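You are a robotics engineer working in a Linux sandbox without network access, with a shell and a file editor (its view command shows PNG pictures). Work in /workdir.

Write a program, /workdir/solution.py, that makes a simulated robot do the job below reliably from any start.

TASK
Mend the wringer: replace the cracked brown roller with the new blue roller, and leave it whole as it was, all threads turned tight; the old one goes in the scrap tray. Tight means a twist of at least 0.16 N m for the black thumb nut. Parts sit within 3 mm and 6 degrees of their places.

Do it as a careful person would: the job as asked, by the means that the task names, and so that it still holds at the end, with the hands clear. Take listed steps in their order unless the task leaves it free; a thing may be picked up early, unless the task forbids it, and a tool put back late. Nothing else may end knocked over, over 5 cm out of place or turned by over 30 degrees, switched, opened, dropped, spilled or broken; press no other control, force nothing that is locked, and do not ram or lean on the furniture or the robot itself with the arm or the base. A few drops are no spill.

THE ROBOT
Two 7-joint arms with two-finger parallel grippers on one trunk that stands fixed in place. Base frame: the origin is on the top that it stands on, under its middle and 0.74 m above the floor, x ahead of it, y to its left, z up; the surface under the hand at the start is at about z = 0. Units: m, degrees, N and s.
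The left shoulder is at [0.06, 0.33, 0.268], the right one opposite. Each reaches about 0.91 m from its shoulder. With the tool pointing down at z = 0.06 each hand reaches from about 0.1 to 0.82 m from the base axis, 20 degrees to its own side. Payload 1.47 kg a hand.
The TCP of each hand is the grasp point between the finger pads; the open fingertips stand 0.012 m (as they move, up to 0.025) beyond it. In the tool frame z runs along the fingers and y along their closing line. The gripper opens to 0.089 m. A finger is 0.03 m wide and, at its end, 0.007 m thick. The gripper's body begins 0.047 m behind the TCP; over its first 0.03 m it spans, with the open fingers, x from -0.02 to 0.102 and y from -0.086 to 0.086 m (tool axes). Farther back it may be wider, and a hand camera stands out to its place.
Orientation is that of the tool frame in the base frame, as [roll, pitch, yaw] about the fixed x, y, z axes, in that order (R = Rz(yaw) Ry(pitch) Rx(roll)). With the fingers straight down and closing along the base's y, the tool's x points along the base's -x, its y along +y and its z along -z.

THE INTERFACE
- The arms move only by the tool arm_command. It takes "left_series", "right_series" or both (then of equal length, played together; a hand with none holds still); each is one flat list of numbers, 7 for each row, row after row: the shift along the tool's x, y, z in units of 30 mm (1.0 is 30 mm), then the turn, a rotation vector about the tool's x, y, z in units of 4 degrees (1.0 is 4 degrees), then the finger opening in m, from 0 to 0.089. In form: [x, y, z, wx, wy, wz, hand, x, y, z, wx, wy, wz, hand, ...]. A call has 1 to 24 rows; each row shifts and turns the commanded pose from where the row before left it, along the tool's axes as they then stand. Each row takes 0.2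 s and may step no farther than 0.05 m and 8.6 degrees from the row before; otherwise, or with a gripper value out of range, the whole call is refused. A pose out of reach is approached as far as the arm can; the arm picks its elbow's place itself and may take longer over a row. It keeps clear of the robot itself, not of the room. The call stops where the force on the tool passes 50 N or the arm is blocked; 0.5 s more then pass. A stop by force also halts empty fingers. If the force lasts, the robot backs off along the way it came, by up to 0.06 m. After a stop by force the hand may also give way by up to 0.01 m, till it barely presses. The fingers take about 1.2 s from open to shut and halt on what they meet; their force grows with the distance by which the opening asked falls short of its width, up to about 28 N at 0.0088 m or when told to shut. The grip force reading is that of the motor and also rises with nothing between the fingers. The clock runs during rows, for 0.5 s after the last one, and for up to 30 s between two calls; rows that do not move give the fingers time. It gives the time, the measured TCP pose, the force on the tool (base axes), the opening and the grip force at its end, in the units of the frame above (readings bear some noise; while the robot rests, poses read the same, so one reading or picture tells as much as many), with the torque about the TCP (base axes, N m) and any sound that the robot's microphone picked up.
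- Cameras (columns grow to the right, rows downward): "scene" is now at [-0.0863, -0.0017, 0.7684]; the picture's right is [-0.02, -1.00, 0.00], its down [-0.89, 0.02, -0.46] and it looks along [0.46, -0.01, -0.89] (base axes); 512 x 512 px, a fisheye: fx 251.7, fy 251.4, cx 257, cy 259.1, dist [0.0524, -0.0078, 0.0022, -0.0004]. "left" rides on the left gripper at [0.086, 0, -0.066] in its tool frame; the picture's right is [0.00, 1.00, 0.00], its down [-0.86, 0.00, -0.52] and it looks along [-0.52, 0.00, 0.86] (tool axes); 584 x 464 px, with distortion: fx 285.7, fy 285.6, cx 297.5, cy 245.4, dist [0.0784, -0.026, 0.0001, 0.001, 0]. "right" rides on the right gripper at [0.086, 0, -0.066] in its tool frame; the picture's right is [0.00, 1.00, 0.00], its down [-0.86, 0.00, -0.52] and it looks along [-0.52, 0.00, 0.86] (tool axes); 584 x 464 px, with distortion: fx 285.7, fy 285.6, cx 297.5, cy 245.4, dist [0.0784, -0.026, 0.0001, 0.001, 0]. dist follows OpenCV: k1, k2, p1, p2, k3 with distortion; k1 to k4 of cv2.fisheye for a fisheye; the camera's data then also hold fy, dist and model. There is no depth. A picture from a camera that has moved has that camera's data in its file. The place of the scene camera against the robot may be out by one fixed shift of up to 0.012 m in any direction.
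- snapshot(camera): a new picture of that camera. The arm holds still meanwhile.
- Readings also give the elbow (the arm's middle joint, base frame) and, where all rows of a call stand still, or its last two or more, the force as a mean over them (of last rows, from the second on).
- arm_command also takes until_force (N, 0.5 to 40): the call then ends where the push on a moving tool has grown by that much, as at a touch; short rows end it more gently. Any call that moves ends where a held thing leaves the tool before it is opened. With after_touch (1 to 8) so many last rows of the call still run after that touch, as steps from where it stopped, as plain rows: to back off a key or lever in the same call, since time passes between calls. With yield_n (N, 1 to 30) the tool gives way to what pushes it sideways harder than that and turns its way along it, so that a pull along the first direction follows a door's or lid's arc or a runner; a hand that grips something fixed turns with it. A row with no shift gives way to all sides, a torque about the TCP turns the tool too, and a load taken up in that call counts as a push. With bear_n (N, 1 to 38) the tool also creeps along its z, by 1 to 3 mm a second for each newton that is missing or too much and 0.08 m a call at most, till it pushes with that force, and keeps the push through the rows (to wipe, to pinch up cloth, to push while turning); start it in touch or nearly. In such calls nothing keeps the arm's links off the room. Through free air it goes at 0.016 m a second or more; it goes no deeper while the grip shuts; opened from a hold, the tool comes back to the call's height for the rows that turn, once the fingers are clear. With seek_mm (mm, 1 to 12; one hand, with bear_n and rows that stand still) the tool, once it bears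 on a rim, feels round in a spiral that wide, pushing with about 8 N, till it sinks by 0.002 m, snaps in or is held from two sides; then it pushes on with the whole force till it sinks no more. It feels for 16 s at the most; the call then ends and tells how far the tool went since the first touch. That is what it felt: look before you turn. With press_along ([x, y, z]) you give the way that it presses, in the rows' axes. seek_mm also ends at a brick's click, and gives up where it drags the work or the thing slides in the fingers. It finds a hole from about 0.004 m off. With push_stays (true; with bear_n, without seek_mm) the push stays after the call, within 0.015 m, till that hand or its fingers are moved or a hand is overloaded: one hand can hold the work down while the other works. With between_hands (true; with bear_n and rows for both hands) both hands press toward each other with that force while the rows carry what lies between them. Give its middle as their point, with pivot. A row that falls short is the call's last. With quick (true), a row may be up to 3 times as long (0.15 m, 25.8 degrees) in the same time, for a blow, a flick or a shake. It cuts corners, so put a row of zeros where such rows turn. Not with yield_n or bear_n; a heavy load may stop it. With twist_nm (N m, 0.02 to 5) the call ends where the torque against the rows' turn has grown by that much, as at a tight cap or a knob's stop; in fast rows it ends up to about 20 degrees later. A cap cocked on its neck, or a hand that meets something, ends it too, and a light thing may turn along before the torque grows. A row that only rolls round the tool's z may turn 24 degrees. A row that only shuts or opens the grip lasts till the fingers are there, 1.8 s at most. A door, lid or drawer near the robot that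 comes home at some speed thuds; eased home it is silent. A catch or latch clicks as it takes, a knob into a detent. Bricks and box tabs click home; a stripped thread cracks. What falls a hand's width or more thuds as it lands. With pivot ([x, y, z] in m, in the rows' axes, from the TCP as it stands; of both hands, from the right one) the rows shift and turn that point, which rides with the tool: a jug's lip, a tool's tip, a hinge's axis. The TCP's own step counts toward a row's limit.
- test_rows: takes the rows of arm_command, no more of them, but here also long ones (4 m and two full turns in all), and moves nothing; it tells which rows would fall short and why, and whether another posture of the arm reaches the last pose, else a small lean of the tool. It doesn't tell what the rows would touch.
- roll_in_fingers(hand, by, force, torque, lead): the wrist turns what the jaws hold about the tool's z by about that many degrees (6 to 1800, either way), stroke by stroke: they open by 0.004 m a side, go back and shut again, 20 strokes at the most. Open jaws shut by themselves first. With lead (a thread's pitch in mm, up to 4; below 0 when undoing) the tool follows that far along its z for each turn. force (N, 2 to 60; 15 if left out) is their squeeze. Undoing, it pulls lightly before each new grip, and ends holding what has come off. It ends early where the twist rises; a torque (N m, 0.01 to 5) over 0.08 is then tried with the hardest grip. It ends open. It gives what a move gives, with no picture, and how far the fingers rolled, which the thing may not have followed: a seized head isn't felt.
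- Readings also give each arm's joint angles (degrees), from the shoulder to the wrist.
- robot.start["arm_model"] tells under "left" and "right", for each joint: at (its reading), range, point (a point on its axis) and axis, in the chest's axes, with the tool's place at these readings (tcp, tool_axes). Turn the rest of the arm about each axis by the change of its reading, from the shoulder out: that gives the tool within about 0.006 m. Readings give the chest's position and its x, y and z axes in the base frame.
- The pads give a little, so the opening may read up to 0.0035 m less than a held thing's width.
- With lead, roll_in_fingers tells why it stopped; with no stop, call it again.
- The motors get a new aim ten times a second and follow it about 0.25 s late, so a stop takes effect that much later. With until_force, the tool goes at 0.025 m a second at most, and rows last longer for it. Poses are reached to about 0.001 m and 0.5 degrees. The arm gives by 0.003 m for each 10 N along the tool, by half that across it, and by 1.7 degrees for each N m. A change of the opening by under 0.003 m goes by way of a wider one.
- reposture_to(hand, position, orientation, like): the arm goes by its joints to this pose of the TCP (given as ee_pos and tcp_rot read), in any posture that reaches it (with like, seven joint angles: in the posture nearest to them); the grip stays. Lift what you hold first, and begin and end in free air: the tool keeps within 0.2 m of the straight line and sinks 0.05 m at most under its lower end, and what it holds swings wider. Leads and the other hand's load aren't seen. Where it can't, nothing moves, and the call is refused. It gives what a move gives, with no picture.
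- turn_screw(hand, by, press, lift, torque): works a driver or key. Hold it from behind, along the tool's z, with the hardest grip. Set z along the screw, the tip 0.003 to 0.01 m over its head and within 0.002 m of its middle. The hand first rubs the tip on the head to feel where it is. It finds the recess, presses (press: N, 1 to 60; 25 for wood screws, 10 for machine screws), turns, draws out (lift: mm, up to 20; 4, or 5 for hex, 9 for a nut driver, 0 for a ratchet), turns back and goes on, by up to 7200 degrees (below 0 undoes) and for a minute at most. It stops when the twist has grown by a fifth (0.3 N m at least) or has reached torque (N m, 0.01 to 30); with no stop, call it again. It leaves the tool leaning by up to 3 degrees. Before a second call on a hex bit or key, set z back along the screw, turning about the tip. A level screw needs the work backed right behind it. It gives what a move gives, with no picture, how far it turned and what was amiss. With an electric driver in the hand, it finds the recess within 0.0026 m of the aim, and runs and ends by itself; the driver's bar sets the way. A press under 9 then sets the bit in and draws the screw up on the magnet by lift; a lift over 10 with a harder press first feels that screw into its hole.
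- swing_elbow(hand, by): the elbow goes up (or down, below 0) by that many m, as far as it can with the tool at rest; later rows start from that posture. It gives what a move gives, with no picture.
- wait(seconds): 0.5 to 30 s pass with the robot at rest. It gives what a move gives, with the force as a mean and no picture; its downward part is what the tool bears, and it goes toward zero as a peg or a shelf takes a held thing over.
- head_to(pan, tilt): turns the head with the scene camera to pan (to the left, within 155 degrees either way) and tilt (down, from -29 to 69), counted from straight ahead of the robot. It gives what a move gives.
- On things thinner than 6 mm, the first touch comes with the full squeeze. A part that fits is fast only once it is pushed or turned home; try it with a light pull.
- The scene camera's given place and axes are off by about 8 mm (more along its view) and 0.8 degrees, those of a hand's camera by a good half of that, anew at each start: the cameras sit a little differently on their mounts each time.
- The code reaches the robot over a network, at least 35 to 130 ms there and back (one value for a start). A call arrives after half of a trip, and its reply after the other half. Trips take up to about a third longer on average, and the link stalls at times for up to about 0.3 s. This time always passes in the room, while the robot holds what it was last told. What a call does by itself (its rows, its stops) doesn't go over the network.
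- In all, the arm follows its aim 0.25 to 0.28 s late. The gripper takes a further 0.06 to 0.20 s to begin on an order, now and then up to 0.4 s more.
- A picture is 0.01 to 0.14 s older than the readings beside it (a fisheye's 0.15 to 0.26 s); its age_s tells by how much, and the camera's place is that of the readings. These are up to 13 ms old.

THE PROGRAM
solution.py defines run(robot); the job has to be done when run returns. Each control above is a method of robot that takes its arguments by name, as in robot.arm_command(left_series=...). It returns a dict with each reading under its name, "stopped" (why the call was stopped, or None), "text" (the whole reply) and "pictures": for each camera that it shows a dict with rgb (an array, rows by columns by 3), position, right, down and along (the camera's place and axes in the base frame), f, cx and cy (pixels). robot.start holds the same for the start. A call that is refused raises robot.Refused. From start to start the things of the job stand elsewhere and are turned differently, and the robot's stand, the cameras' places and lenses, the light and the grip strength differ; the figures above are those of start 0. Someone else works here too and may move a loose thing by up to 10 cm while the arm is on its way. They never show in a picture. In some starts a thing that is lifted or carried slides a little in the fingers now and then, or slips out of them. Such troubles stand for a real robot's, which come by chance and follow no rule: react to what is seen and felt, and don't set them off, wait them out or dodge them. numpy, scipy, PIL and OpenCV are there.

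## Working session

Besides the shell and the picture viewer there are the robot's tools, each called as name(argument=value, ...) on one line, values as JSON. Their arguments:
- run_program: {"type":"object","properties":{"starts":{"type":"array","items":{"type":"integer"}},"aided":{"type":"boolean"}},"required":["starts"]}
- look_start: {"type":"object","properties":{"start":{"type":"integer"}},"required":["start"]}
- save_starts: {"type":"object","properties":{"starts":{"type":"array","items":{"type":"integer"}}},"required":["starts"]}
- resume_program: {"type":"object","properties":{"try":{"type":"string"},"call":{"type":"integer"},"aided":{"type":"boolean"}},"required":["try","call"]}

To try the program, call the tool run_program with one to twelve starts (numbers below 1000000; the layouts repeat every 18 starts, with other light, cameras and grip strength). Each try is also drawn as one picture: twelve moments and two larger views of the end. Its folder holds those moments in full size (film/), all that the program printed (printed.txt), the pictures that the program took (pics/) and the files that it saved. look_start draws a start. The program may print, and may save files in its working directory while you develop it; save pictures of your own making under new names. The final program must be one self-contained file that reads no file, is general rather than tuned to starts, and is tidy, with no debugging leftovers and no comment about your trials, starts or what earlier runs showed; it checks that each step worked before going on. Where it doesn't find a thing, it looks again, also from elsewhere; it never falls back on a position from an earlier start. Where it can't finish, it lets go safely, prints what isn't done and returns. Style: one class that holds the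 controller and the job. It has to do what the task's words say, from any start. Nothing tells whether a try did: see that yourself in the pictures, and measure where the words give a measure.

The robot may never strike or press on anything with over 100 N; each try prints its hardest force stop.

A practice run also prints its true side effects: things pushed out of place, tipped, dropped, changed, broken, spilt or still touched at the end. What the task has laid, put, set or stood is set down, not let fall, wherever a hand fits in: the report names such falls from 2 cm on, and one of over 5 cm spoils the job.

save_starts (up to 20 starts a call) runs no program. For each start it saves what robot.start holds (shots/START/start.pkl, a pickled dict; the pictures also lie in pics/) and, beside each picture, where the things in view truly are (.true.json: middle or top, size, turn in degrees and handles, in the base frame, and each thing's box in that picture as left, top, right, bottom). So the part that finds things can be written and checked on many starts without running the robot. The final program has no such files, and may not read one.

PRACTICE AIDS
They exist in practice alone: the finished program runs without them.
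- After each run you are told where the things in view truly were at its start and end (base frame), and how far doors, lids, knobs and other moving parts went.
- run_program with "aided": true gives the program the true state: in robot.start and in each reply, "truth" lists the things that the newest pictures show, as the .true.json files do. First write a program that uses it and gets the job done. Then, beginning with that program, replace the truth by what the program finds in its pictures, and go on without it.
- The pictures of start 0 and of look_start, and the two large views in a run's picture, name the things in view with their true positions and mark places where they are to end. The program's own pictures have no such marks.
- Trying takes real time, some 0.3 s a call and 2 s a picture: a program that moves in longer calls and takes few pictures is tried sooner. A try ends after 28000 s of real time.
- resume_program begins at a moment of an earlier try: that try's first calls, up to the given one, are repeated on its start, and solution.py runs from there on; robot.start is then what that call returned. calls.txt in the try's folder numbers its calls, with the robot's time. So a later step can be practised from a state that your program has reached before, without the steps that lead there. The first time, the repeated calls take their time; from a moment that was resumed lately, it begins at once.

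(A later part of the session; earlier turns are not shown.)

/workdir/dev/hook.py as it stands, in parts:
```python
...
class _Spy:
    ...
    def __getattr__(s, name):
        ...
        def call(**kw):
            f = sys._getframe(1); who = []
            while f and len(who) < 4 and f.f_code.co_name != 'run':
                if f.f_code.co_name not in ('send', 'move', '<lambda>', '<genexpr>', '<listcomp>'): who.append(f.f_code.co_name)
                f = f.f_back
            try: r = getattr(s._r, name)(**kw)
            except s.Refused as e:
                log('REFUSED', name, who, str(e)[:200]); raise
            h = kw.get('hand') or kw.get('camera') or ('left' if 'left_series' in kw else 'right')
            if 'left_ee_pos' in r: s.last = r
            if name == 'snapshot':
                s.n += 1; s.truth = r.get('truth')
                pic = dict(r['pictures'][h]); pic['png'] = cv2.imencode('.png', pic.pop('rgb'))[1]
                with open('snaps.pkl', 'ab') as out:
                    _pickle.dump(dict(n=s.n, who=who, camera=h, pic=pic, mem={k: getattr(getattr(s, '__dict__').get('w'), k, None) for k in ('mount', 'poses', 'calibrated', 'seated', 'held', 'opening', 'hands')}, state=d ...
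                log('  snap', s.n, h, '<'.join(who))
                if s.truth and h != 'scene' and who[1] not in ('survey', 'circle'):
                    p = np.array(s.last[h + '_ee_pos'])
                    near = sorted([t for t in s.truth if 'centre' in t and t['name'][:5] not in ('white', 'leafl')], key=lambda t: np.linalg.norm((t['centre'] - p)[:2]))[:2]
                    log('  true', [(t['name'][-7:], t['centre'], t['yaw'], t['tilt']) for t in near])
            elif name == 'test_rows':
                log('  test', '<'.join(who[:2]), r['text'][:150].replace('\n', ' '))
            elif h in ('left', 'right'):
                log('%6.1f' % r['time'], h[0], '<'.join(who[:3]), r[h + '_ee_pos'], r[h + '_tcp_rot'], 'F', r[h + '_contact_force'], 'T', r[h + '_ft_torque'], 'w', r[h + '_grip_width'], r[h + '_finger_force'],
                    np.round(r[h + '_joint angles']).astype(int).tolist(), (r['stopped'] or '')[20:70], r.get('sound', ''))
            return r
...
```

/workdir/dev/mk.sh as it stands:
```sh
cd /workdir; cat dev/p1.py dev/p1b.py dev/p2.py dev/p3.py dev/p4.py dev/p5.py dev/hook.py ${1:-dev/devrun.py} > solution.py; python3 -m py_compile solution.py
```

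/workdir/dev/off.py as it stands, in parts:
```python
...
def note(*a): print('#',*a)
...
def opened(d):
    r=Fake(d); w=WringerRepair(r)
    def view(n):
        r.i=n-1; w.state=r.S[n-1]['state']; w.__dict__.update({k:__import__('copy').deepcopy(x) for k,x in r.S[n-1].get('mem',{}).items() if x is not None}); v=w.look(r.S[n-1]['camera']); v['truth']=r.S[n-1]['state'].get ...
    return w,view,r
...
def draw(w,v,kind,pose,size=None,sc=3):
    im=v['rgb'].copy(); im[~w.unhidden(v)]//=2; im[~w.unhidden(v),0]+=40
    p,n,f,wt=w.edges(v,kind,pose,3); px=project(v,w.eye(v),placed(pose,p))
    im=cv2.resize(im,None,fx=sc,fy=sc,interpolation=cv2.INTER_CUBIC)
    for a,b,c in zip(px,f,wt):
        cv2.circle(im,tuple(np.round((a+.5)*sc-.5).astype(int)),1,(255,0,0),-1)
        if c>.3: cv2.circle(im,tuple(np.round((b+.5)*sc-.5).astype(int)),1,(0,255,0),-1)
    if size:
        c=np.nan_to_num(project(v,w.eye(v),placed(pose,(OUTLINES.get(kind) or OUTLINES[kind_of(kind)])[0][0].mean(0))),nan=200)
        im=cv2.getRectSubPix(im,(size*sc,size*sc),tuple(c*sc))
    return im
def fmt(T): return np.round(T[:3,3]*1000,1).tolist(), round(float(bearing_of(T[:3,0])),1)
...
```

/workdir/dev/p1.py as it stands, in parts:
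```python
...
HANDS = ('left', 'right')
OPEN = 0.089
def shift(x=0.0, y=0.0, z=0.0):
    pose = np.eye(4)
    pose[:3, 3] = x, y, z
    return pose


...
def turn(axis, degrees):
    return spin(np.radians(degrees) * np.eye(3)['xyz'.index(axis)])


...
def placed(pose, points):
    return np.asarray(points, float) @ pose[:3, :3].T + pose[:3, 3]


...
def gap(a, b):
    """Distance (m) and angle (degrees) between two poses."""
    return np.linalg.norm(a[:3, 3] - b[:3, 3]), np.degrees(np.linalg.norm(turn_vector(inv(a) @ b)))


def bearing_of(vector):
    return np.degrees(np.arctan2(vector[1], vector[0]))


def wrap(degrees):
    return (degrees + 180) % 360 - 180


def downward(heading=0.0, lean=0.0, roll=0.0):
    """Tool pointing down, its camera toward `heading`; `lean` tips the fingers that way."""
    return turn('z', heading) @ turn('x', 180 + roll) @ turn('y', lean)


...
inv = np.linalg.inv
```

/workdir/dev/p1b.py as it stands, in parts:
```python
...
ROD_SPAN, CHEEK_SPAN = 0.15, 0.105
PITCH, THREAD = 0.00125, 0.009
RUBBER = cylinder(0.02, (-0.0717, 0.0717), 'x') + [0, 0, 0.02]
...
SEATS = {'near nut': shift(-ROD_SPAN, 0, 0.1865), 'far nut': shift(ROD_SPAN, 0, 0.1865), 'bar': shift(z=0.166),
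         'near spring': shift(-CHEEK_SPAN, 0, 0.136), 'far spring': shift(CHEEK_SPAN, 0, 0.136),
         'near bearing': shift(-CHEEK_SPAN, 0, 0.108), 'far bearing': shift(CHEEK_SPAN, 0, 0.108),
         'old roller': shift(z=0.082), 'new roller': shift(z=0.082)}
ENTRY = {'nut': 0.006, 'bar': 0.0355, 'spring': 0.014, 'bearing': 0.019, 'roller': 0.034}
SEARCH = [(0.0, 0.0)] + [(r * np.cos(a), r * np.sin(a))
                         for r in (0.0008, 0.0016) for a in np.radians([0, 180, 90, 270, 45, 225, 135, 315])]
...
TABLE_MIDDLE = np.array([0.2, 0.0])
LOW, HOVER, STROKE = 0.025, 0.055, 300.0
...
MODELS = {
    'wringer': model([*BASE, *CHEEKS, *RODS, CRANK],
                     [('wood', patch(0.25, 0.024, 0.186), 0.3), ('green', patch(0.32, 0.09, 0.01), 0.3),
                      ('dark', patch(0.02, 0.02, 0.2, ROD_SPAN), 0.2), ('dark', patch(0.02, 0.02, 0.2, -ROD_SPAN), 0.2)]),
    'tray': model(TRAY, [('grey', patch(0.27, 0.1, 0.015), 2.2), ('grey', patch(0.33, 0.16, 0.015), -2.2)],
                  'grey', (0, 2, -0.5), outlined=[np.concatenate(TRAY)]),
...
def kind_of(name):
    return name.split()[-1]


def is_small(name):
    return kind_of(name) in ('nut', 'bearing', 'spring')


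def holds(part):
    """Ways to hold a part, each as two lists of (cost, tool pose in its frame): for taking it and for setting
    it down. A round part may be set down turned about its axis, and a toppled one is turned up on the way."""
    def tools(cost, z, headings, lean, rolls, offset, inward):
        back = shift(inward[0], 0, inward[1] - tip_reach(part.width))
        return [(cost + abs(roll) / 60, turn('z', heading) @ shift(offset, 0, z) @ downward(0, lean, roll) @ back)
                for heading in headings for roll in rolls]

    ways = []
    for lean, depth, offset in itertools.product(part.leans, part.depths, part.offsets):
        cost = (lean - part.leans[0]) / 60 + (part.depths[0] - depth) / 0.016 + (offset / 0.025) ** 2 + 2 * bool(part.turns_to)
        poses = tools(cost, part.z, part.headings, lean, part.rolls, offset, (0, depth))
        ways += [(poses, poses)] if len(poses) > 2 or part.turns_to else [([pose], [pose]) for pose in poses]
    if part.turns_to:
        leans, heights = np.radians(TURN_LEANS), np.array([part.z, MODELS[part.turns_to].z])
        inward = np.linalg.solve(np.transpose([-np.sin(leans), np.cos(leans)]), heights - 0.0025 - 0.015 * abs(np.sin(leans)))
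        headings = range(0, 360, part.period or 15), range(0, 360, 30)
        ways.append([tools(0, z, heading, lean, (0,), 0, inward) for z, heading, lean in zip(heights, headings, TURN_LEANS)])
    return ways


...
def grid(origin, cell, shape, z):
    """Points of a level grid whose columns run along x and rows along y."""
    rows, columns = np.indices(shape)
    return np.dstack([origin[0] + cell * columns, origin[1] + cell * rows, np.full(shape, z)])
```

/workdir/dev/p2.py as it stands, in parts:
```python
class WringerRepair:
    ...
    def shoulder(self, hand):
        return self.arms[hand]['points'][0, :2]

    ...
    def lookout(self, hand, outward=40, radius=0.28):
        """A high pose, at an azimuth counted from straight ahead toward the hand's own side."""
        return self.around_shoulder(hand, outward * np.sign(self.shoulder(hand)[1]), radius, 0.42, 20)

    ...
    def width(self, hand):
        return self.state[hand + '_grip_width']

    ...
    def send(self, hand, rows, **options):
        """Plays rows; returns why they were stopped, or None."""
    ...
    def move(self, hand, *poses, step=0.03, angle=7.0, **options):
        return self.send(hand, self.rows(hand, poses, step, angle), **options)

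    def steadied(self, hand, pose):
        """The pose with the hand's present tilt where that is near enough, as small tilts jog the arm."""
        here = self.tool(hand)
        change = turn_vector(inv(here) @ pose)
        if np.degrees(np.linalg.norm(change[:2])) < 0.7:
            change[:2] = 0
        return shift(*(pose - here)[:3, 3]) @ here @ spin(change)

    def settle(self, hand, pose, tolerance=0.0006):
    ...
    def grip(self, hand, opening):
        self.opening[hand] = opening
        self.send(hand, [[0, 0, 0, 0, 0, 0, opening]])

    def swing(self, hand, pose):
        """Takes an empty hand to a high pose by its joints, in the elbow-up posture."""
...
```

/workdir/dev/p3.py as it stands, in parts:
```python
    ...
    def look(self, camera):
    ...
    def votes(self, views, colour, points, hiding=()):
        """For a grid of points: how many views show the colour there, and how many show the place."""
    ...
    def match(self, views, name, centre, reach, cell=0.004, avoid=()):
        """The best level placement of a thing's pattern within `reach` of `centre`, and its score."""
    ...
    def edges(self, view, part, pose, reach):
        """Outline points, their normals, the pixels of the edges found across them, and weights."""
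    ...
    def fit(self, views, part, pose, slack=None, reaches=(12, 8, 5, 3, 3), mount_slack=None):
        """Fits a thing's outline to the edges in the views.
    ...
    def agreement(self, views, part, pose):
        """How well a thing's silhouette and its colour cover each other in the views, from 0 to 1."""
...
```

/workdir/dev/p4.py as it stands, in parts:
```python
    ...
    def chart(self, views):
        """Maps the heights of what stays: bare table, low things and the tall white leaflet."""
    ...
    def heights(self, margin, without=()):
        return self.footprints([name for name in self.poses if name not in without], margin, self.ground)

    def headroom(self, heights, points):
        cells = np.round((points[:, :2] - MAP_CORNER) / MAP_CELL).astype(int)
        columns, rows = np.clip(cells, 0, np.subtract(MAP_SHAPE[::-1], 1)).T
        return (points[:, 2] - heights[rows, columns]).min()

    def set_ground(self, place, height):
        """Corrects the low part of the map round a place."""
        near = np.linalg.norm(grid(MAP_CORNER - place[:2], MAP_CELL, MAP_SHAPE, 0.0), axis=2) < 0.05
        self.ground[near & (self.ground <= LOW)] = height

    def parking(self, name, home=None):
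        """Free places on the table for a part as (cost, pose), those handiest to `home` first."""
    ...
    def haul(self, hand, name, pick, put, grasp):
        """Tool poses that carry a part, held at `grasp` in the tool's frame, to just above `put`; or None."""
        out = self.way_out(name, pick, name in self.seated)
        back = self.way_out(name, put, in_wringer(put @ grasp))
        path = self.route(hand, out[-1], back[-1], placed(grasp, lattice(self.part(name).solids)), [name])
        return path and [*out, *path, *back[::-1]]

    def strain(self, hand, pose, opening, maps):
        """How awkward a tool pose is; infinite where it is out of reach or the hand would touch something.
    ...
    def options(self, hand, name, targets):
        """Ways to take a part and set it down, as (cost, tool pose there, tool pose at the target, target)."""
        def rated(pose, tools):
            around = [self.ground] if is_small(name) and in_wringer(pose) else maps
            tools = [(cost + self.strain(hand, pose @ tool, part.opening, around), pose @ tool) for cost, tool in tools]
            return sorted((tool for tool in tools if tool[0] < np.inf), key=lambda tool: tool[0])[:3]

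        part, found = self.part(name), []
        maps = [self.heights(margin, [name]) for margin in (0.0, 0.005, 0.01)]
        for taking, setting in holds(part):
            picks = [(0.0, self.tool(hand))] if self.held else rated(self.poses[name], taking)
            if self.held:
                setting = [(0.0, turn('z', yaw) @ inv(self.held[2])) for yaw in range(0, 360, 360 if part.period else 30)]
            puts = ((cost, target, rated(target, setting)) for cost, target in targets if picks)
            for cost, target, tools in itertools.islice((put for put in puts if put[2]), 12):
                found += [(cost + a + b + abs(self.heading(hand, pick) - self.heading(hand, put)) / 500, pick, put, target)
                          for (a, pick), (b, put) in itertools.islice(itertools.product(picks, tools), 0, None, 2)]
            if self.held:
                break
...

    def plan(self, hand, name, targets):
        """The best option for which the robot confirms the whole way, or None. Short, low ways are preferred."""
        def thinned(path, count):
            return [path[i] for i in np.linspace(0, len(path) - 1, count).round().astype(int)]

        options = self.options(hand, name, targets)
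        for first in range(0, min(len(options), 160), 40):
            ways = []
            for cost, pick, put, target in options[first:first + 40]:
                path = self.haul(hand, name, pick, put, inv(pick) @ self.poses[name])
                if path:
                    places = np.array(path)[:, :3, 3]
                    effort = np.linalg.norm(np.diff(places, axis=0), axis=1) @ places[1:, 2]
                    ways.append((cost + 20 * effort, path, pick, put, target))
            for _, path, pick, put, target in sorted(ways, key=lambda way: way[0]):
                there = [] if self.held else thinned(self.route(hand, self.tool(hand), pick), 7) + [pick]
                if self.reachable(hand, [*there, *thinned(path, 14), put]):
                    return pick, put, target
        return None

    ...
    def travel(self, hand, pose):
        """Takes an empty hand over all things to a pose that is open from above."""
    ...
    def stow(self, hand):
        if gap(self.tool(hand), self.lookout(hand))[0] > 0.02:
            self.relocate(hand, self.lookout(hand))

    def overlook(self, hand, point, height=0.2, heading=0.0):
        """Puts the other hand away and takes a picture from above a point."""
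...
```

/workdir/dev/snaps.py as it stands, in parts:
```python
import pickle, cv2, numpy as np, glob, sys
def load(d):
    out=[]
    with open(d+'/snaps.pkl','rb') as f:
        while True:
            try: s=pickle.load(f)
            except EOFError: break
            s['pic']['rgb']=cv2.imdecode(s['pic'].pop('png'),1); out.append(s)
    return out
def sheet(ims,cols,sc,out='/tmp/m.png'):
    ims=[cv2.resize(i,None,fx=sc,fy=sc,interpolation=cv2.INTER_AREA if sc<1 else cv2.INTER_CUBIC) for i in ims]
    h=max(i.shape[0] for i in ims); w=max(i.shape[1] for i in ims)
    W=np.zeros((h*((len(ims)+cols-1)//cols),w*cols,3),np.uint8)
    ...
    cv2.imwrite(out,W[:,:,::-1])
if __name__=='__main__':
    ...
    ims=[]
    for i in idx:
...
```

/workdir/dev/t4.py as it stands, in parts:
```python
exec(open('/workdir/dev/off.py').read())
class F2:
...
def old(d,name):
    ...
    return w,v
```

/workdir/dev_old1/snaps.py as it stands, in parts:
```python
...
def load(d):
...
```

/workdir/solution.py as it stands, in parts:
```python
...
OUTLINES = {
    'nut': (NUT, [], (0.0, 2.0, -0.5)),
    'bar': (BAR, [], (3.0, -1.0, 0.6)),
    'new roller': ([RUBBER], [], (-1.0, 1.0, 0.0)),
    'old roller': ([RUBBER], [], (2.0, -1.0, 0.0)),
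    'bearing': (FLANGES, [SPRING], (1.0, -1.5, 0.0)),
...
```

```bash
cd /workdir && python3 - <<'EOF'
def sub(path, old, new, count=1):
    s=open(path).read()
    assert old in s, (path, old[:60])
    open(path,'w').write(s.replace(old,new,count))
s=open('dev/p4.py').read()
a=s.index("        def rated(pose, tools):"); b=s.index("    def plan(")
s=s[:a]+'''        def rated(pose, tools):
            around = [self.ground] if kind_of(name) == 'bearing' and in_wringer(pose) else maps
            tools = [(cost + self.strain(hand, pose @ tool, part.opening, around), pose @ tool) for cost, tool in tools]
            return sorted((tool for tool in tools if tool[0] < np.inf), key=lambda tool: tool[0])[:3]

        part, found = self.part(name), []
        maps = [self.heights(margin, [name]) for margin in (0.0, 0.005, 0.01)]
        for taking, setting in [(None, as_held(part, self.held[2]))] if self.held else holds(part):
            picks = [(0.0, self.tool(hand))] if self.held else rated(self.poses[name], taking)
            puts = ((cost, target, rated(target, setting)) for cost, target in targets if picks)
            for cost, target, tools in itertools.islice((put for put in puts if put[2]), 12):
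                found += [(cost + a + b + abs(self.heading(hand, pick) - self.heading(hand, put)) / 500, pick, put, target)
                          for a, pick in picks for b, put in tools]
        return sorted(found, key=lambda option: option[0])

'''+s[b:]
open('dev/p4.py','w').write(s)
sub('dev/p1b.py', """def holds(part):""", """def in_wringer(pose):
    return pose[2, 3] > 0.06


def as_held(part, grasp):
    \"\"\"Tool poses in a part's frame, as (cost, pose), for setting it down with the present grasp.\"\"\"
    return [(0.0, turn('z', yaw) @ inv(grasp)) for yaw in range(0, 360, 360 if part.period else 30)]


def holds(part):""")
sub('dev/p1b.py', "PITCH, THREAD = 0.00125, 0.009", "PITCH, THREAD, NUT_GRIP = 0.00125, 0.009, 0.028")
EOF
cat > dev/p5.py <<'EOF'

    # ---- finding things

    def survey(self):
        """Pictures of the whole table from both hands and from the head."""
        views = []
        for hand in HANDS:
            self.stow(hand)
            self.grip(hand, OPEN)
        for hand in HANDS:
            for outward, radius in ((-10, 0.33), (-50, 0.33), (95, 0.25), (40, 0.28)):
                if self.swing(hand, self.lookout(hand, outward, radius)):
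                    views.append(self.look(hand))
            self.stow(hand)
        self.state = self.robot.head_to(pan=0, tilt=60)
        return views + [self.look('scene')]

    def find_things(self):
        views = self.survey()
        for name in ('wringer', 'tray', 'new roller'):
            pose, score = self.match(views, name, TABLE_MIDDLE, 0.85, 0.006)
            note('found', name, fmt(pose), round(score, 2))
            if score < 0.4:
                views = [self.overlook(self.nearest_hand(pose), pose[:3, 3], 0.35), *self.survey()]
                pose, score = self.match(views, name, TABLE_MIDDLE, 0.85, 0.006)
            if score < 0.3:
                raise RuntimeError(f'the {name} is not to be seen')
            self.poses[name] = pose
        views = views[:-1]
        ends = [self.poses['wringer'] @ turn('z', yaw) for yaw in (0, 180)]
        self.poses['wringer'] = max(ends, key=lambda frame: self.handle_score(views, frame))
        self.chart(views)
        self.fill_wringer()
        self.lost = {'tray', 'new roller'}
        middle = (self.poses['wringer'] + self.poses['new roller'])[:2, 3] / 2
        self.hands = sorted(HANDS, key=lambda hand: np.linalg.norm(middle - self.shoulder(hand)))

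    def handle_score(self, views, frame):
        """How well the views agree on a wooden crank handle at the frame's far end."""
        points = placed(frame, grid((0.19, -0.06), 0.004, (31, 9), 0.128))
        (wood, seen), (table, _) = self.votes(views, 'wood', points), self.votes(views, 'table', points)
        note('handle', ((wood - table).mean(1) / np.maximum(seen.mean(1), 2)).max())
        return ((wood - table).mean(1) / np.maximum(seen.mean(1), 2)).max()

    def fill_wringer(self):
        self.seated = set(SEATS) - {'new roller', 'near spring', 'far spring'}
        self.poses.update({name: self.poses['wringer'] @ SEATS[name] for name in self.seated})

    def seat(self, name):
        """Where a part comes to rest when it is put in; for a nut that is the tip of its rod."""
        return self.poses['wringer'] @ SEATS[name] @ shift(z=THREAD * (kind_of(name) == 'nut'))

    def nearest_hand(self, pose):
        near = np.linalg.norm(pose[:2, 3] - self.shoulder(self.hands[0])) < 0.7
        return self.hands[0] if near else min(HANDS, key=lambda hand: np.linalg.norm(pose[:2, 3] - self.shoulder(hand)))

    def circle(self, hand, pose, distance):
        """Pictures of a nut on its rod from round about."""
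        views, azimuth = [], self.azimuth(hand, pose[:3, 3])
        for heading, lean in ((-135, 0), (-45, 25), (45, 0), (135, 25)):
            aim = shift(*pose[:3, 3]) @ shift(z=0.0135) @ downward(azimuth + heading, lean) @ shift(z=-distance)
            if views:
                self.move(hand, aim)
            else:
                self.travel(hand, aim)
            views.append(self.look(hand))
        return views

    def measure_wringer(self):
        """Measures the two nuts' places, and with them how the working hand's camera sits."""
        hand, rods = self.hands[0], {}
        for name in ('far nut', 'near nut'):
            pose, views = self.poses[name], []
            for distance in (0.05,) if self.calibrated else (0.13, 0.05):
                views += self.circle(hand, pose, distance)
                reaches = (20, 16, 10, 5, 3, 3) if distance > 0.1 else (10, 5, 3, 3)
                pose, support = self.fit(views, MODELS['nut'], pose, (0.01, 0.01, 0.001, 0, 0, 0), reaches,
                                         None if self.calibrated else (0.004,) * 3 + (0.4,) * 3)
                note('rod', name, fmt(pose), round(support, 2))
            if support < 0.6:
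                raise RuntimeError(f'the {name} is not to be seen on the wringer')
            self.calibrated.add(hand)
            rods[name] = pose[:2, 3]
        span = rods['far nut'] - rods['near nut']
        if abs(np.linalg.norm(span) - 2 * ROD_SPAN) > 0.004:
            raise RuntimeError('the nuts are not where the wringer has its rods')
        self.poses['wringer'] = shift(*(rods['near nut'] + span / 2)) @ turn('z', bearing_of(span))
        note('wringer', fmt(self.poses['wringer']), np.linalg.norm(span))
        self.fill_wringer()

    def confirm(self, views, name, pose):
        """Whether the pictures show a thing at a pose; if so, its pose is refined."""
        part, exact = self.part(name), views[-1]['camera'] in self.calibrated
        seen, support = self.fit(views, part, pose)
        distance, degrees = gap(seen, pose)
        cover = self.agreement(views, part, seen)
        note('confirm', name, fmt(seen), round(support, 2), round(cover, 2), round(1000 * distance, 1), round(degrees, 1))
        if support < 0.4 or distance > (0.004 if exact else 0.012) or degrees > 6:
            return False
        self.poses[name] = seen
        return True

    def recognise(self, views, name, place):
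        """Whether the thing lies at a place; if so, its pose and its way of resting are noted."""
        last, fits = bearing_of(self.poses[name][:3, 0]), []
        on_table = self.headroom(self.heights(0.015, [name]), place[None, :3, 3]) == 0
        for kind in [kind for kind in MODELS if kind_of(kind) == kind_of(name)] if is_small(name) else [name]:
            part = MODELS[kind]
            yaws = np.arange(0, part.period or 1, 30) if is_small(name) else [wrap(2 * (bearing_of(place[:3, 0]) - last)) / 2]
            for yaw, level in itertools.product(yaws, (0.0,) if on_table or name == 'tray' else (0.0, 0.004, 0.01)):
                pose, support = self.fit(views, part, shift(*place[:2, 3], level) @ turn('z', last + yaw))
                cover = self.agreement(views, part, pose)
                fits.append((support + cover - 10 * level, support, cover, kind, pose))
        fits.sort(key=lambda fit: -fit[0])
        note('recognise', name, fmt(place), [(fit[3], fmt(fit[4]), round(fit[1], 2), round(fit[2], 2)) for fit in fits[:1] + [f for f in fits if f[3] != fits[0][3]][:1]])
        _, support, cover, kind, pose = fits[0]
        if support < 0.4 or cover < 0.3:
            return False
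        self.poses[name], self.resting[name] = pose, kind
        self.set_ground(pose[:3, 3], pose[2, 3])
        return True

    def locate(self, name):
        """Looks for a loose thing where it was last, then all over the table. Returns the pictures that show it."""
        wrong, overview = [], None
        for _ in range(6):
            known = self.poses[name]
            hand = self.nearest_hand(known)
            views = [self.overlook(hand, known[:3, 3] * [1, 1, 0], 0.25 if name in ('bar', 'tray') else 0.17)]
            if name not in self.lost and self.confirm(views, name, known):
                return views
            self.lost.add(name)
            place, score = self.match(views, name, known[:3, 3], 0.15, 0.002 if is_small(name) else 0.004, wrong)
            note('match', name, fmt(place), round(score, 2))
            if score > 0.3:
                self.poses[name] = shift(*(place - known)[:3, 3]) @ known
                if is_small(name):
                    views = [self.overlook(hand, place[:3, 3], 0.08, heading) for heading in (-115, 5, 125)]
                elif gap(place, known)[0] > 0.04:
                    views.append(self.overlook(hand, place[:3, 3], 0.2))
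                if self.recognise(views, name, place):
                    self.lost.discard(name)
                    return views
                wrong.append(place[:3, 3])
            elif overview:
                wrong.append(known[:3, 3])
            overview = overview or self.survey()
            self.poses[name], score = self.match(overview, name, TABLE_MIDDLE, 0.85, 0.004, wrong)
            note('search', name, fmt(self.poses[name]), round(score, 2))
        raise RuntimeError(f'the {name} is not to be found')

    # ---- handling parts

    def holding(self, hand, name):
        return abs(self.width(hand) - self.part(name).width) < 0.004

    def squeeze(self, hand, name):
        self.grip(hand, self.part(name).width - 0.014)
        return self.holding(hand, name)

    def let_go(self, hand, name):
        self.grip(hand, self.part(name).opening)
        self.held = None
        self.move(hand, shift(z=HOVER) @ self.tool(hand), step=0.015)

    def choose(self, name, targets):
        """A hand and its plan for taking a part to one of the targets, or else to a handier place.

        The last value tells whether the plan ends at a target."""
        goal = targets[0][1]
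        for final, hand in itertools.product((True, False), self.hands):
            places = targets if final else self.parking(name, goal)
            near = max(np.linalg.norm(pose[:2, 3] - self.shoulder(hand)) for pose in (self.poses[name], places[0][1])) < 0.8
            if near and (hand in self.calibrated or not in_wringer(places[0][1])):
                if gap(self.tool(hand), self.lookout(hand))[0] < 0.02 or name in self.seated:
                    self.overlook(hand, self.poses[name][:3, 3], 0.15)
                self.opening[hand] = self.part(name).opening
                plan = self.plan(hand, name, places)
                if plan:
                    return hand, plan, final
        raise RuntimeError(f'no hand can move the {name}')

    def close_in(self, hand, name, pick, views):
        """Brings the fingers round a part and grips it; False if it has gone or is badly held."""
        nominal = inv(pick) @ self.poses[name]
        self.misses.append(pick)
        if not self.travel(hand, shift(z=HOVER) @ pick):
            return False
        if name not in self.seated:
            view = self.look(hand)
            if not self.confirm([view], name, self.poses[name]):
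                return False
            views = [other for other in views if other['camera'] == hand] + [view]
            self.poses[name] = self.fit(views, self.part(name), self.poses[name], reaches=(5, 3, 3))[0]
            pick = self.poses[name] @ inv(nominal)
        self.settle(hand, shift(z=HOVER) @ pick, 0.001)
        stopped = self.move(hand, shift(z=0.002) @ pick, step=0.005, until_force=6)
        if not stopped and self.settle(hand, pick) and self.squeeze(hand, name):
            pose, support = self.in_fingers(hand, name, self.poses[name])
            if name in self.seated or (support > 0.3 and gap(pose, self.poses[name])[0] < 0.006):
                self.held = hand, name, inv(self.tool(hand)) @ pose
                self.misses.pop()
                return True
        self.let_go(hand, name)
        if name not in self.seated:
            self.lost.add(name)
        return False

    def in_fingers(self, hand, name, pose):
        """Where a part lies that has just been gripped: the fingers fix all but its place along them."""
        tool, part = self.tool(hand), self.part(name)
        across = tool[:3, 1]
        along = np.cross(across, [0, 0, 1])
        centre = placed(pose, [0, 0, part.z])
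        pose = shift(*across * (across @ (tool[:3, 3] - centre))) @ pose
        pose = pose @ turn('z', (bearing_of(across) - bearing_of(pose[:3, 0]) + 45) % 90 - 45)
        seen, support = self.fit([self.look(hand)], part, pose, (0.006, 0.006, 0, 0, 0, 0), (16, 10, 5, 3, 3))
        note('in fingers', name, fmt(pose), fmt(seen), round(support, 2), 'along', round(1000 * along @ (seen - pose)[:3, 3], 2))
        return (pose if name == 'bar' else shift(*along * (along @ (seen - pose)[:3, 3])) @ pose), support

    def carry(self, hand, name, put):
        """Lifts the held part and brings it over the tool pose `put`; False if that did not work out."""
        path = self.haul(hand, name, self.tool(hand), put, self.held[2])
        if not path:
            return False
        if name in self.seated and self.move(hand, path[0], step=0.005, until_force=20) and self.holding(hand, name):
            raise RuntimeError(f'the {name} sticks in the wringer')
        self.seated.discard(name)
        if self.holding(hand, name):
            self.move(hand, *path, step=0.025, angle=6)
        return self.holding(hand, name) and gap(self.tool(hand), path[-1])[0] < 0.008

    def set_down(self, hand, name, put, target):
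        """Lowers the held part till it touches and lets go; False if it is lost or meets something."""
        self.move(hand, self.steadied(hand, shift(z=0.015) @ put), until_force=2.5)
        for _ in range(2):
            if self.tool(hand)[2, 3] > put[2, 3] + 0.009 or not self.state['stopped']:
                self.move(hand, shift(z=-0.006) @ put, step=0.003, until_force=2.5)
        height = (self.tool(hand) - put)[2, 3]
        note('set down', name, round(1000 * height, 1), bool(self.state['stopped']))
        if not self.holding(hand, name):
            return False
        if height > 0.009:
            self.set_ground(target[:3, 3], LOW)
            return False
        self.poses[name] = shift(*(self.tool(hand) - put)[:2, 3]) @ target
        self.let_go(hand, name)
        if self.part(name).turns_to:
            self.lost.add(name)
        return True

    def sag(self, hand, name):
        """How far the held part has slid down in the fingers."""
        pose = self.tool(hand) @ self.held[2]
        view = self.look(hand)
        seen, support = self.fit([view], self.part(name), pose, (0, 0, 0.004, 0, 0, 0))
        free, more = self.fit([view], self.part(name), pose, (0.004, 0.004, 0.004, 0, 0, 0))
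        note('sag', name, fmt(pose), fmt(seen), round(support, 2), fmt(free), round(more, 2))
        return np.clip((pose - seen)[2, 3], 0, 0.008) if support > 0.3 else 0.0

    def fit_in(self, hand, name, put):
        """Lowers a held part onto its rods or into its slots, feeling round where it catches."""
        entry, frame = ENTRY[kind_of(name)], self.poses['wringer']
        self.sag(hand, name)
        for offset in SEARCH:
            aim = shift(*frame[:3, :2] @ offset) @ put
            self.settle(hand, shift(z=entry + 0.009) @ aim, 0.0008)
            for height in (0.006, 0.003):
                self.move(hand, self.steadied(hand, shift(z=entry + height) @ aim), until_force=3)
            for force in (3, 8):
                self.move(hand, self.steadied(hand, shift(z=-0.005) @ aim), step=0.003, until_force=force)
                height = (self.tool(hand) - put)[2, 3]
                note('fit in', name, np.round(offset, 4), force, round(1000 * height, 1), np.round(1000 * (self.tool(hand) - aim)[:2, 3], 1))
                if not self.holding(hand, name):
                    return False
                if height < min(0.007, entry / 2):
                    return True
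        return False

    def dropped(self, hand, name):
        """Notes that a part has left the fingers, and looks whether it lies in its seat."""
        note('DROPPED', name, fmt(self.tool(hand)))
        pose, seat = self.tool(hand) @ self.held[2], self.seat(name)
        self.held = None
        self.grip(hand, self.part(name).opening)
        self.poses[name] = shift(*pose[:2, 3]) @ turn('z', bearing_of(pose[:3, 0]))
        if np.linalg.norm((pose - seat)[:2, 3]) < 0.02 and in_wringer(pose):
            self.move(hand, shift(z=HOVER) @ self.tool(hand))
            seat = min(self.seats_for(name), key=lambda option: gap(option[1], pose)[1])[1]
            if self.confirm([self.overlook(hand, seat[:3, 3], 0.1)], name, seat):
                self.poses[name] = seat
                self.seated.add(name)
                return
        self.lost.add(name)

    def deliver(self, hand, name, put, target):
        """Takes the held part to its target; False if it was lost or had to be laid aside."""
        if self.carry(hand, name, put):
            if not in_wringer(target) and self.set_down(hand, name, put, target):
                return True
            if in_wringer(target) and self.fit_in(hand, name, put):
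                self.poses[name] = target
                self.seated.add(name)
                if kind_of(name) != 'nut':
                    self.let_go(hand, name)
                return True
        self.lay_aside(hand, name)
        return False

    def lay_aside(self, hand, name):
        """Parks the part that a hand holds; False if it has left the fingers."""
        for _ in range(4):
            if not self.holding(hand, name):
                self.dropped(hand, name)
                return False
            self.poses[name] = self.tool(hand) @ self.held[2]
            plan = self.plan(hand, name, self.parking(name))
            if not plan:
                break
            _, put, target = plan
            if self.carry(hand, name, put) and self.set_down(hand, name, put, target):
                return True
        raise RuntimeError(f'there is no place for the {name}')

    def transfer(self, name, targets):
        """Takes a part to one of the (cost, pose) that `targets(name)` lists, turning it upright first if need be."""
        for _ in range(12):
            views = [] if name in self.seated else self.locate(name)
            toppled = self.part(name).turns_to
            hand, (pick, put, target), final = self.choose(name, self.parking(name) if toppled else targets(name))
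            goal = put @ inv(pick) @ self.poses[name]
            note('plan', name, hand, final, fmt(pick), np.round(pick[:3, 2], 2), fmt(put), np.round(put[:3, 2], 2))
            if self.close_in(hand, name, pick, views) and self.deliver(hand, name, goal @ inv(self.held[2]), target):
                if final and not toppled:
                    return
        raise RuntimeError(f'the {name} could not be moved')

    # ---- the nuts

    def on_rod(self, hand, name, rise, heading):
        """Tool pose for a nut that stands `rise` above the bar; the heading counts from the arm's azimuth."""
        place = placed(self.poses['wringer'], SEATS[name][:3, 3])
        return shift(*place) @ shift(z=NUT_GRIP + rise) @ downward(self.azimuth(hand, place) + heading)

    def roll_to(self, hand, heading, pitch=0.0, **options):
        now = self.heading(hand, self.tool(hand))
        count = int(abs(now - heading) / 23.9) + 1
        step = (now - heading) / count
        return self.send(hand, [[0, 0, pitch * step / 360 / 0.03, 0, 0, step / 4, self.opening[hand]]] * count, **options)

    def comes_off(self, hand):
        start = self.tool(hand)
        if not self.move(hand, shift(z=0.007) @ start, step=0.002, until_force=4) or self.width(hand) < 0.025:
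            return True
        self.move(hand, start)
        return False

    def unscrew(self, name):
        hand, lead = self.hands[0], PITCH * STROKE / 360
        self.opening[hand] = MODELS['nut'].opening
        start = self.on_rod(hand, name, 0.0, -STROKE / 2)
        if not self.travel(hand, shift(z=0.03) @ start) or self.move(hand, start, step=0.005, until_force=8):
            raise RuntimeError(f'the fingers do not get round the {name}')
        for stroke in range(20):
            rise = min(stroke * lead, THREAD)
            self.settle(hand, self.on_rod(hand, name, rise, -STROKE / 2), 0.001)
            if not self.squeeze(hand, name):
                raise RuntimeError(f'the {name} is not between the fingers')
            self.roll_to(hand, STROKE / 2, PITCH)
            if rise > THREAD / 2 and self.comes_off(hand):
                self.held = hand, name, inv(shift(z=NUT_GRIP) @ downward())
                self.seated.discard(name)
                if not self.lay_aside(hand, name):
                    self.transfer(name, self.parking)
                return
            self.grip(hand, 0.042)
            self.roll_to(hand, -STROKE / 2)
        raise RuntimeError(f'the {name} does not come off')

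    def screw_on(self, name):
        hand = self.hands[0]
        self.transfer(name, self.seats_for)
        for stroke in range(1, 20):
            if self.roll_to(hand, -STROKE / 2, PITCH, twist_nm=0.12):
                break
            self.grip(hand, 0.042)
            self.roll_to(hand, STROKE / 2)
            self.settle(hand, self.on_rod(hand, name, max(THREAD - stroke * PITCH * STROKE / 360, 0), STROKE / 2), 0.001)
            if not self.squeeze(hand, name):
                raise RuntimeError(f'the {name} is not between the fingers')
        self.state = self.robot.roll_in_fingers(hand=hand, by=360, force=30, torque=0.25, lead=1000 * PITCH)
        note('tight', stroke, self.state['stopped'], self.state.get('fingers rolled'))
        self.let_go(hand, name)
        self.poses[name] = self.poses['wringer'] @ SEATS[name]
        pose, support = self.fit(self.circle(hand, self.poses[name], 0.05), MODELS['nut'], self.poses[name], (0.003,) * 3 + (0, 0, 0))
        note('nut at', fmt(pose), support)

    # ---- the job

    def seats_for(self, name):
        return [(0.0, self.seat(name)), (1.0, self.seat(name) @ turn('z', 180))]

    def in_tray(self, name):
        self.locate('tray')
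        return [(0.0, self.poses['tray'] @ shift(z=0.004) @ turn('z', yaw)) for yaw in (0, 180)]

    def mend(self):
        self.find_things()
        self.measure_wringer()
        for name in ('far nut', 'near nut'):
            self.unscrew(name)
        for name in ('bar', 'far bearing', 'near bearing'):
            self.transfer(name, self.parking)
        self.transfer('old roller', self.in_tray)
        self.locate('old roller')
        for name in ('new roller', 'near bearing', 'far bearing', 'bar'):
            self.transfer(name, self.seats_for)
        for name in ('near nut', 'far nut'):
            self.screw_on(name)
        for hand in HANDS:
            self.stow(hand)
EOF
python3 - <<'EOF'
def sub(path, old, new, count=1):
    s=open(path).read()
    assert old in s, (path, old[:60])
    open(path,'w').write(s.replace(old,new,count))
sub('/workdir/dev/hook.py', "('mount', 'poses', 'calibrated', 'seated', 'held', 'opening', 'hands')}", "('mount', 'poses', 'calibrated', 'seated', 'held', 'opening', 'hands', 'resting', 'lost', 'misses')}, ground=cv2.imencode('.png', np.uint8(np.round(s.w.ground * 500)))[1]")
sub('/workdir/dev/off.py', "v=w.look(r.S[n-1]['camera']);", "w.ground=np.float32(cv2.imdecode(r.S[n-1]['ground'],0))/500 if 'ground' in r.S[n-1] else w.ground; v=w.look(r.S[n-1]['camera']);")
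s=open('/workdir/dev/off.py').read()
s=s.replace("p,n,f,wt=w.edges(v,kind,pose,3)","p,n,f,wt=w.edges(v,MODELS[kind],pose,3)").replace("(OUTLINES.get(kind) or OUTLINES[kind_of(kind)])[0][0].mean(0)","np.concatenate(MODELS[kind].outlined).mean(0)")
open('/workdir/dev/off.py','w').write(s)
EOF
sh dev/mk.sh; cat dev/t4.py | head -40
```

```text
exec(open('/workdir/dev/off.py').read())
class F2:
    class Refused(Exception): pass
def old(d,name):
    pic,truth,state=pickle.load(open('%s/%s.pkl'%(d,name),'rb'))
    r=F2(); r.start=pickle.load(open('/workdir/runs/009_start19/start.pkl','rb'))
    r.snapshot=lambda camera: dict(pictures={camera:pic})
    w=WringerRepair(r); w.state=state; w.calibrated.add('left'); v=w.look('left'); v['truth']=truth
    return w,v
```

```bash
cd /workdir && python3 - <<'EOF'
def sub(path, old, new, count=1):
    s=open(path).read()
    assert old in s, (path, old[:60])
    open(path,'w').write(s.replace(old,new,count))
sub('dev/p5.py', """        pose = pose @ turn('z', (bearing_of(across) - bearing_of(pose[:3, 0]) + 45) % 90 - 45)
""", """        if part.period:
            pose = pose @ turn('z', (bearing_of(across) - bearing_of(pose[:3, 0]) + 45) % 90 - 45)
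""")
sub('dev/p5.py', """        self.move(hand, self.steadied(hand, shift(z=0.015) @ put), until_force=2.5)
        for _ in range(2):
            if self.tool(hand)[2, 3] > put[2, 3] + 0.009 or not self.state['stopped']:
                self.move(hand, shift(z=-0.006) @ put, step=0.003, until_force=2.5)
        height = (self.tool(hand) - put)[2, 3]
""", """        self.settle(hand, shift(z=0.02) @ put, 0.0015)
        for _ in range(2):
            self.move(hand, shift(z=-0.006) @ put, step=0.003, until_force=2.5)
            height = (self.tool(hand) - put)[2, 3]
            if height < 0.009:
                break
""")
EOF
cat > dev/t9.py <<'EOF'
exec(open('/workdir/dev/off.py').read())
w,view,r=opened('runs/010_start29')
r.test_rows=lambda **k: dict(text='every row is in reach')
V=[view(i) for i in range(1,10)]
w.poses={}; w.seated=set()
w.survey=lambda: V
t=time.time(); w.find_things(); print('t',time.time()-t)
g=w.ground.copy()
for i,s in enumerate(r.S): print(i+1,'<'.join(s['who'][1:3]),end='; ')
print()
view(24); w.lost=set(); w.ground=g
hand=w.hands[0]
def show(name,targets):
    t=time.time(); w.opening[hand]=w.part(name).opening; p=w.plan(hand,name,targets)
    if not p: print(name,'NONE'); return
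    path=w.haul(hand,name,p[0],p[1],inv(p[0])@w.poses[name])
    print(name,w.resting.get(name),'%.1fs'%(time.time()-t),fmt(p[0]),np.round(p[0][:3,2],2),fmt(p[1]),np.round(p[1][:3,2],2),[int(x[2,3]*1000) for x in path])
    return p
print(w.seated)
for n in ('far bearing','near bearing'):
    p=show(n,w.parking(n)); w.poses[n]=p[2]; w.seated.discard(n)
p=show('old roller',[(0.0, w.poses['tray'] @ shift(z=0.004) @ turn('z', yaw)) for yaw in (0, 180)]); w.poses['old roller']=p[2]; w.seated.discard('old roller')
for n in ('new roller','near bearing'):
    p=show(n,w.seats_for(n)); w.poses[n]=p[2]; w.seated.add(n)
for k in ('lying bearing','edgewise bearing'):
  for yaw in (0,90,180,270):
    w.resting['far bearing']=k; w.poses['far bearing']=shift(0.15,0.05)@turn('z',yaw); show('far bearing',w.parking('far bearing'))
for k in ('lying nut','upturned nut'):
    w.resting['far nut']=k; show('far nut',w.parking('far nut'))
w.poses['far spring']=shift(0.3,-0.02); w.resting['far spring']='lying spring'; show('far spring',w.parking('far spring'))
w.poses['near spring']=shift(0.45,0.0); show('near spring',w.seats_for('near spring'))
EOF
python3 dev/t9.py
```

```text
# found wringer ([296.0, 222.0, 0.0], 90.0) 0.79
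# found tray ([362.0, -132.0, 0.0], 3.0) 0.74
# found new roller ([200.0, 480.0, 0.0], 135.0) 0.7
# handle 0.0
# handle 0.8628472
t 8.453433513641357
1 survey<find_things; 2 survey<find_things; 3 survey<find_things; 4 survey<find_things; 5 survey<find_things; 6 survey<find_things; 7 survey<find_things; 8 survey<find_things; 9 find_things<mend; 10 circle<measure_wringer; 11 circle<measure_wringer; 12 circle<measure_wringer; 13 circle<measure_wringer; 14 circle<measure_wringer; 15 circle<measure_wringer; 16 circle<measure_wringer; 17 circle<measure_wringer; 18 circle<measure_wringer; 19 circle<measure_wringer; 20 circle<measure_wringer; 21 circle<measure_wringer; 22 overlook<choose; 23 in_fingers<close_in; 24 overlook<choose; 25 in_fingers<close_in; 26 overlook<locate; 27 survey<locate; 28 survey<locate; 29 survey<locate; 30 survey<locate; 31 survey<locate; 32 survey<locate; 33 survey<locate; 34 survey<locate; 35 overlook<locate; 36 survey<locate; 37 survey<locate; 38 survey<locate; 39 survey<locate; 40 survey<locate; 41 survey<locate; 42 survey<locate; 43 survey<locate; 44 overlook<locate; 45 survey<locate; 46 survey<locate; 47 survey<locate; 48 survey<locate; 49 survey<locate; 50 survey<locate; 51 survey<locate; 52 survey<locate; 53 overlook<locate; 54 survey<locate; 55 survey<locate; 56 survey<locate; 57 survey<locate; 58 survey<locate; 59 survey<locate; 60 survey<locate; 61 survey<locate; 62 overlook<locate; 63 survey<locate; 64 survey<locate; 65 survey<locate; 66 survey<locate; 67 survey<locate; 68 survey<locate; 69 survey<locate; 70 survey<locate; 71 ; 
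{'old roller', 'near bearing', 'far bearing'}
far bearing None 2.7s ([283.3, 115.6, 141.7], -0.0) [ 0.53 -0.   -0.85] ([158.3, -30.0, 33.7], -0.0) [ 0.53 -0.   -0.85] [168, 168, 170, 170, 170, 84, 84, 74, 74, 64, 53]
near bearing None 2.1s ([306.7, 325.6, 141.7], 180.0) [-0.53  0.   -0.85] ([395.8, 440.1, 33.7], -120.0) [-0.27 -0.46 -0.85] [168, 168, 185, 171, 171, 155, 155, 155, 109, 68, 68, 63, 53, 53]
old roller None 8.2s ([295.0, 220.6, 118.0], -90.0) [-0.  0. -1.] ([362.0, -132.0, 40.0], 3.0) [ 0. -0. -1.] [159, 182, 244, 244, 244, 255, 255, 255, 255, 255, 255, 255, 255, 255, 255, 255, 255, 255, 244, 244, 244, 193, 193, 193, 135, 72, 59]
new roller None 10.1s ([177.5, 502.5, 26.8], -45.0) [ 0.18 -0.18 -0.97] ([295.0, 252.4, 108.8], -90.0) [-0.   -0.26 -0.97] [46, 235, 235, 235, 235, 246, 246, 246, 246, 246, 246, 246, 246, 246, 246, 246, 246, 246, 246, 246, 246, 246, 246, 246, 235, 235, 235, 173, 150]
near bearing None 0.2s ([395.8, 440.1, 33.7], -120.0) [-0.27 -0.46 -0.85] ([306.7, 325.6, 141.7], 180.0) [-0.53  0.   -0.85] [53, 53, 63, 68, 68, 109, 155, 155, 155, 171, 171, 185, 168, 168]
far bearing lying bearing 2.9s ([150.0, 50.0, 27.2], 180.0) [ 0.  0. -1.] ([170.0, -30.0, 27.2], 180.0) [ 0.  0. -1.] [47, 62, 62, 62, 62, 62, 59, 47, 47]
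far bearing NONE
far bearing lying bearing 5.1s ([141.5, 50.0, 30.5], 180.0) [ 0.26  0.   -0.97] ([130.0, -134.3, 28.0], -90.0) [-0.   -0.87 -0.5 ] [50, 65, 67, 68, 68, 68, 68, 68, 68, 68, 68, 68, 68, 68, 68, 68, 68, 68, 68, 68, 78, 78, 78, 71, 59, 59, 59, 59, 59, 47]
far bearing NONE
far bearing edgewise bearing 2.8s ([150.0, 50.0, 27.2], 180.0) [ 0.  0. -1.] ([170.0, -30.0, 27.2], 180.0) [ 0.  0. -1.] [47, 62, 62, 62, 62, 62, 59, 47, 47]
far bearing NONE
far bearing edgewise bearing 4.6s ([141.5, 50.0, 30.5], 180.0) [ 0.26  0.   -0.97] ([130.0, -134.3, 28.0], -90.0) [-0.   -0.87 -0.5 ] [50, 65, 67, 68, 68, 68, 68, 68, 68, 68, 68, 68, 68, 68, 68, 68, 68, 68, 68, 68, 78, 78, 78, 71, 59, 59, 59, 59, 59, 47]
far bearing NONE
far nut NONE
far nut NONE
far spring NONE
near spring NONE
```

```bash
cd /workdir && python3 dev/snaps.py runs/010_start29 2 1.0 12 22 24 25
```

```text
(no output)
```

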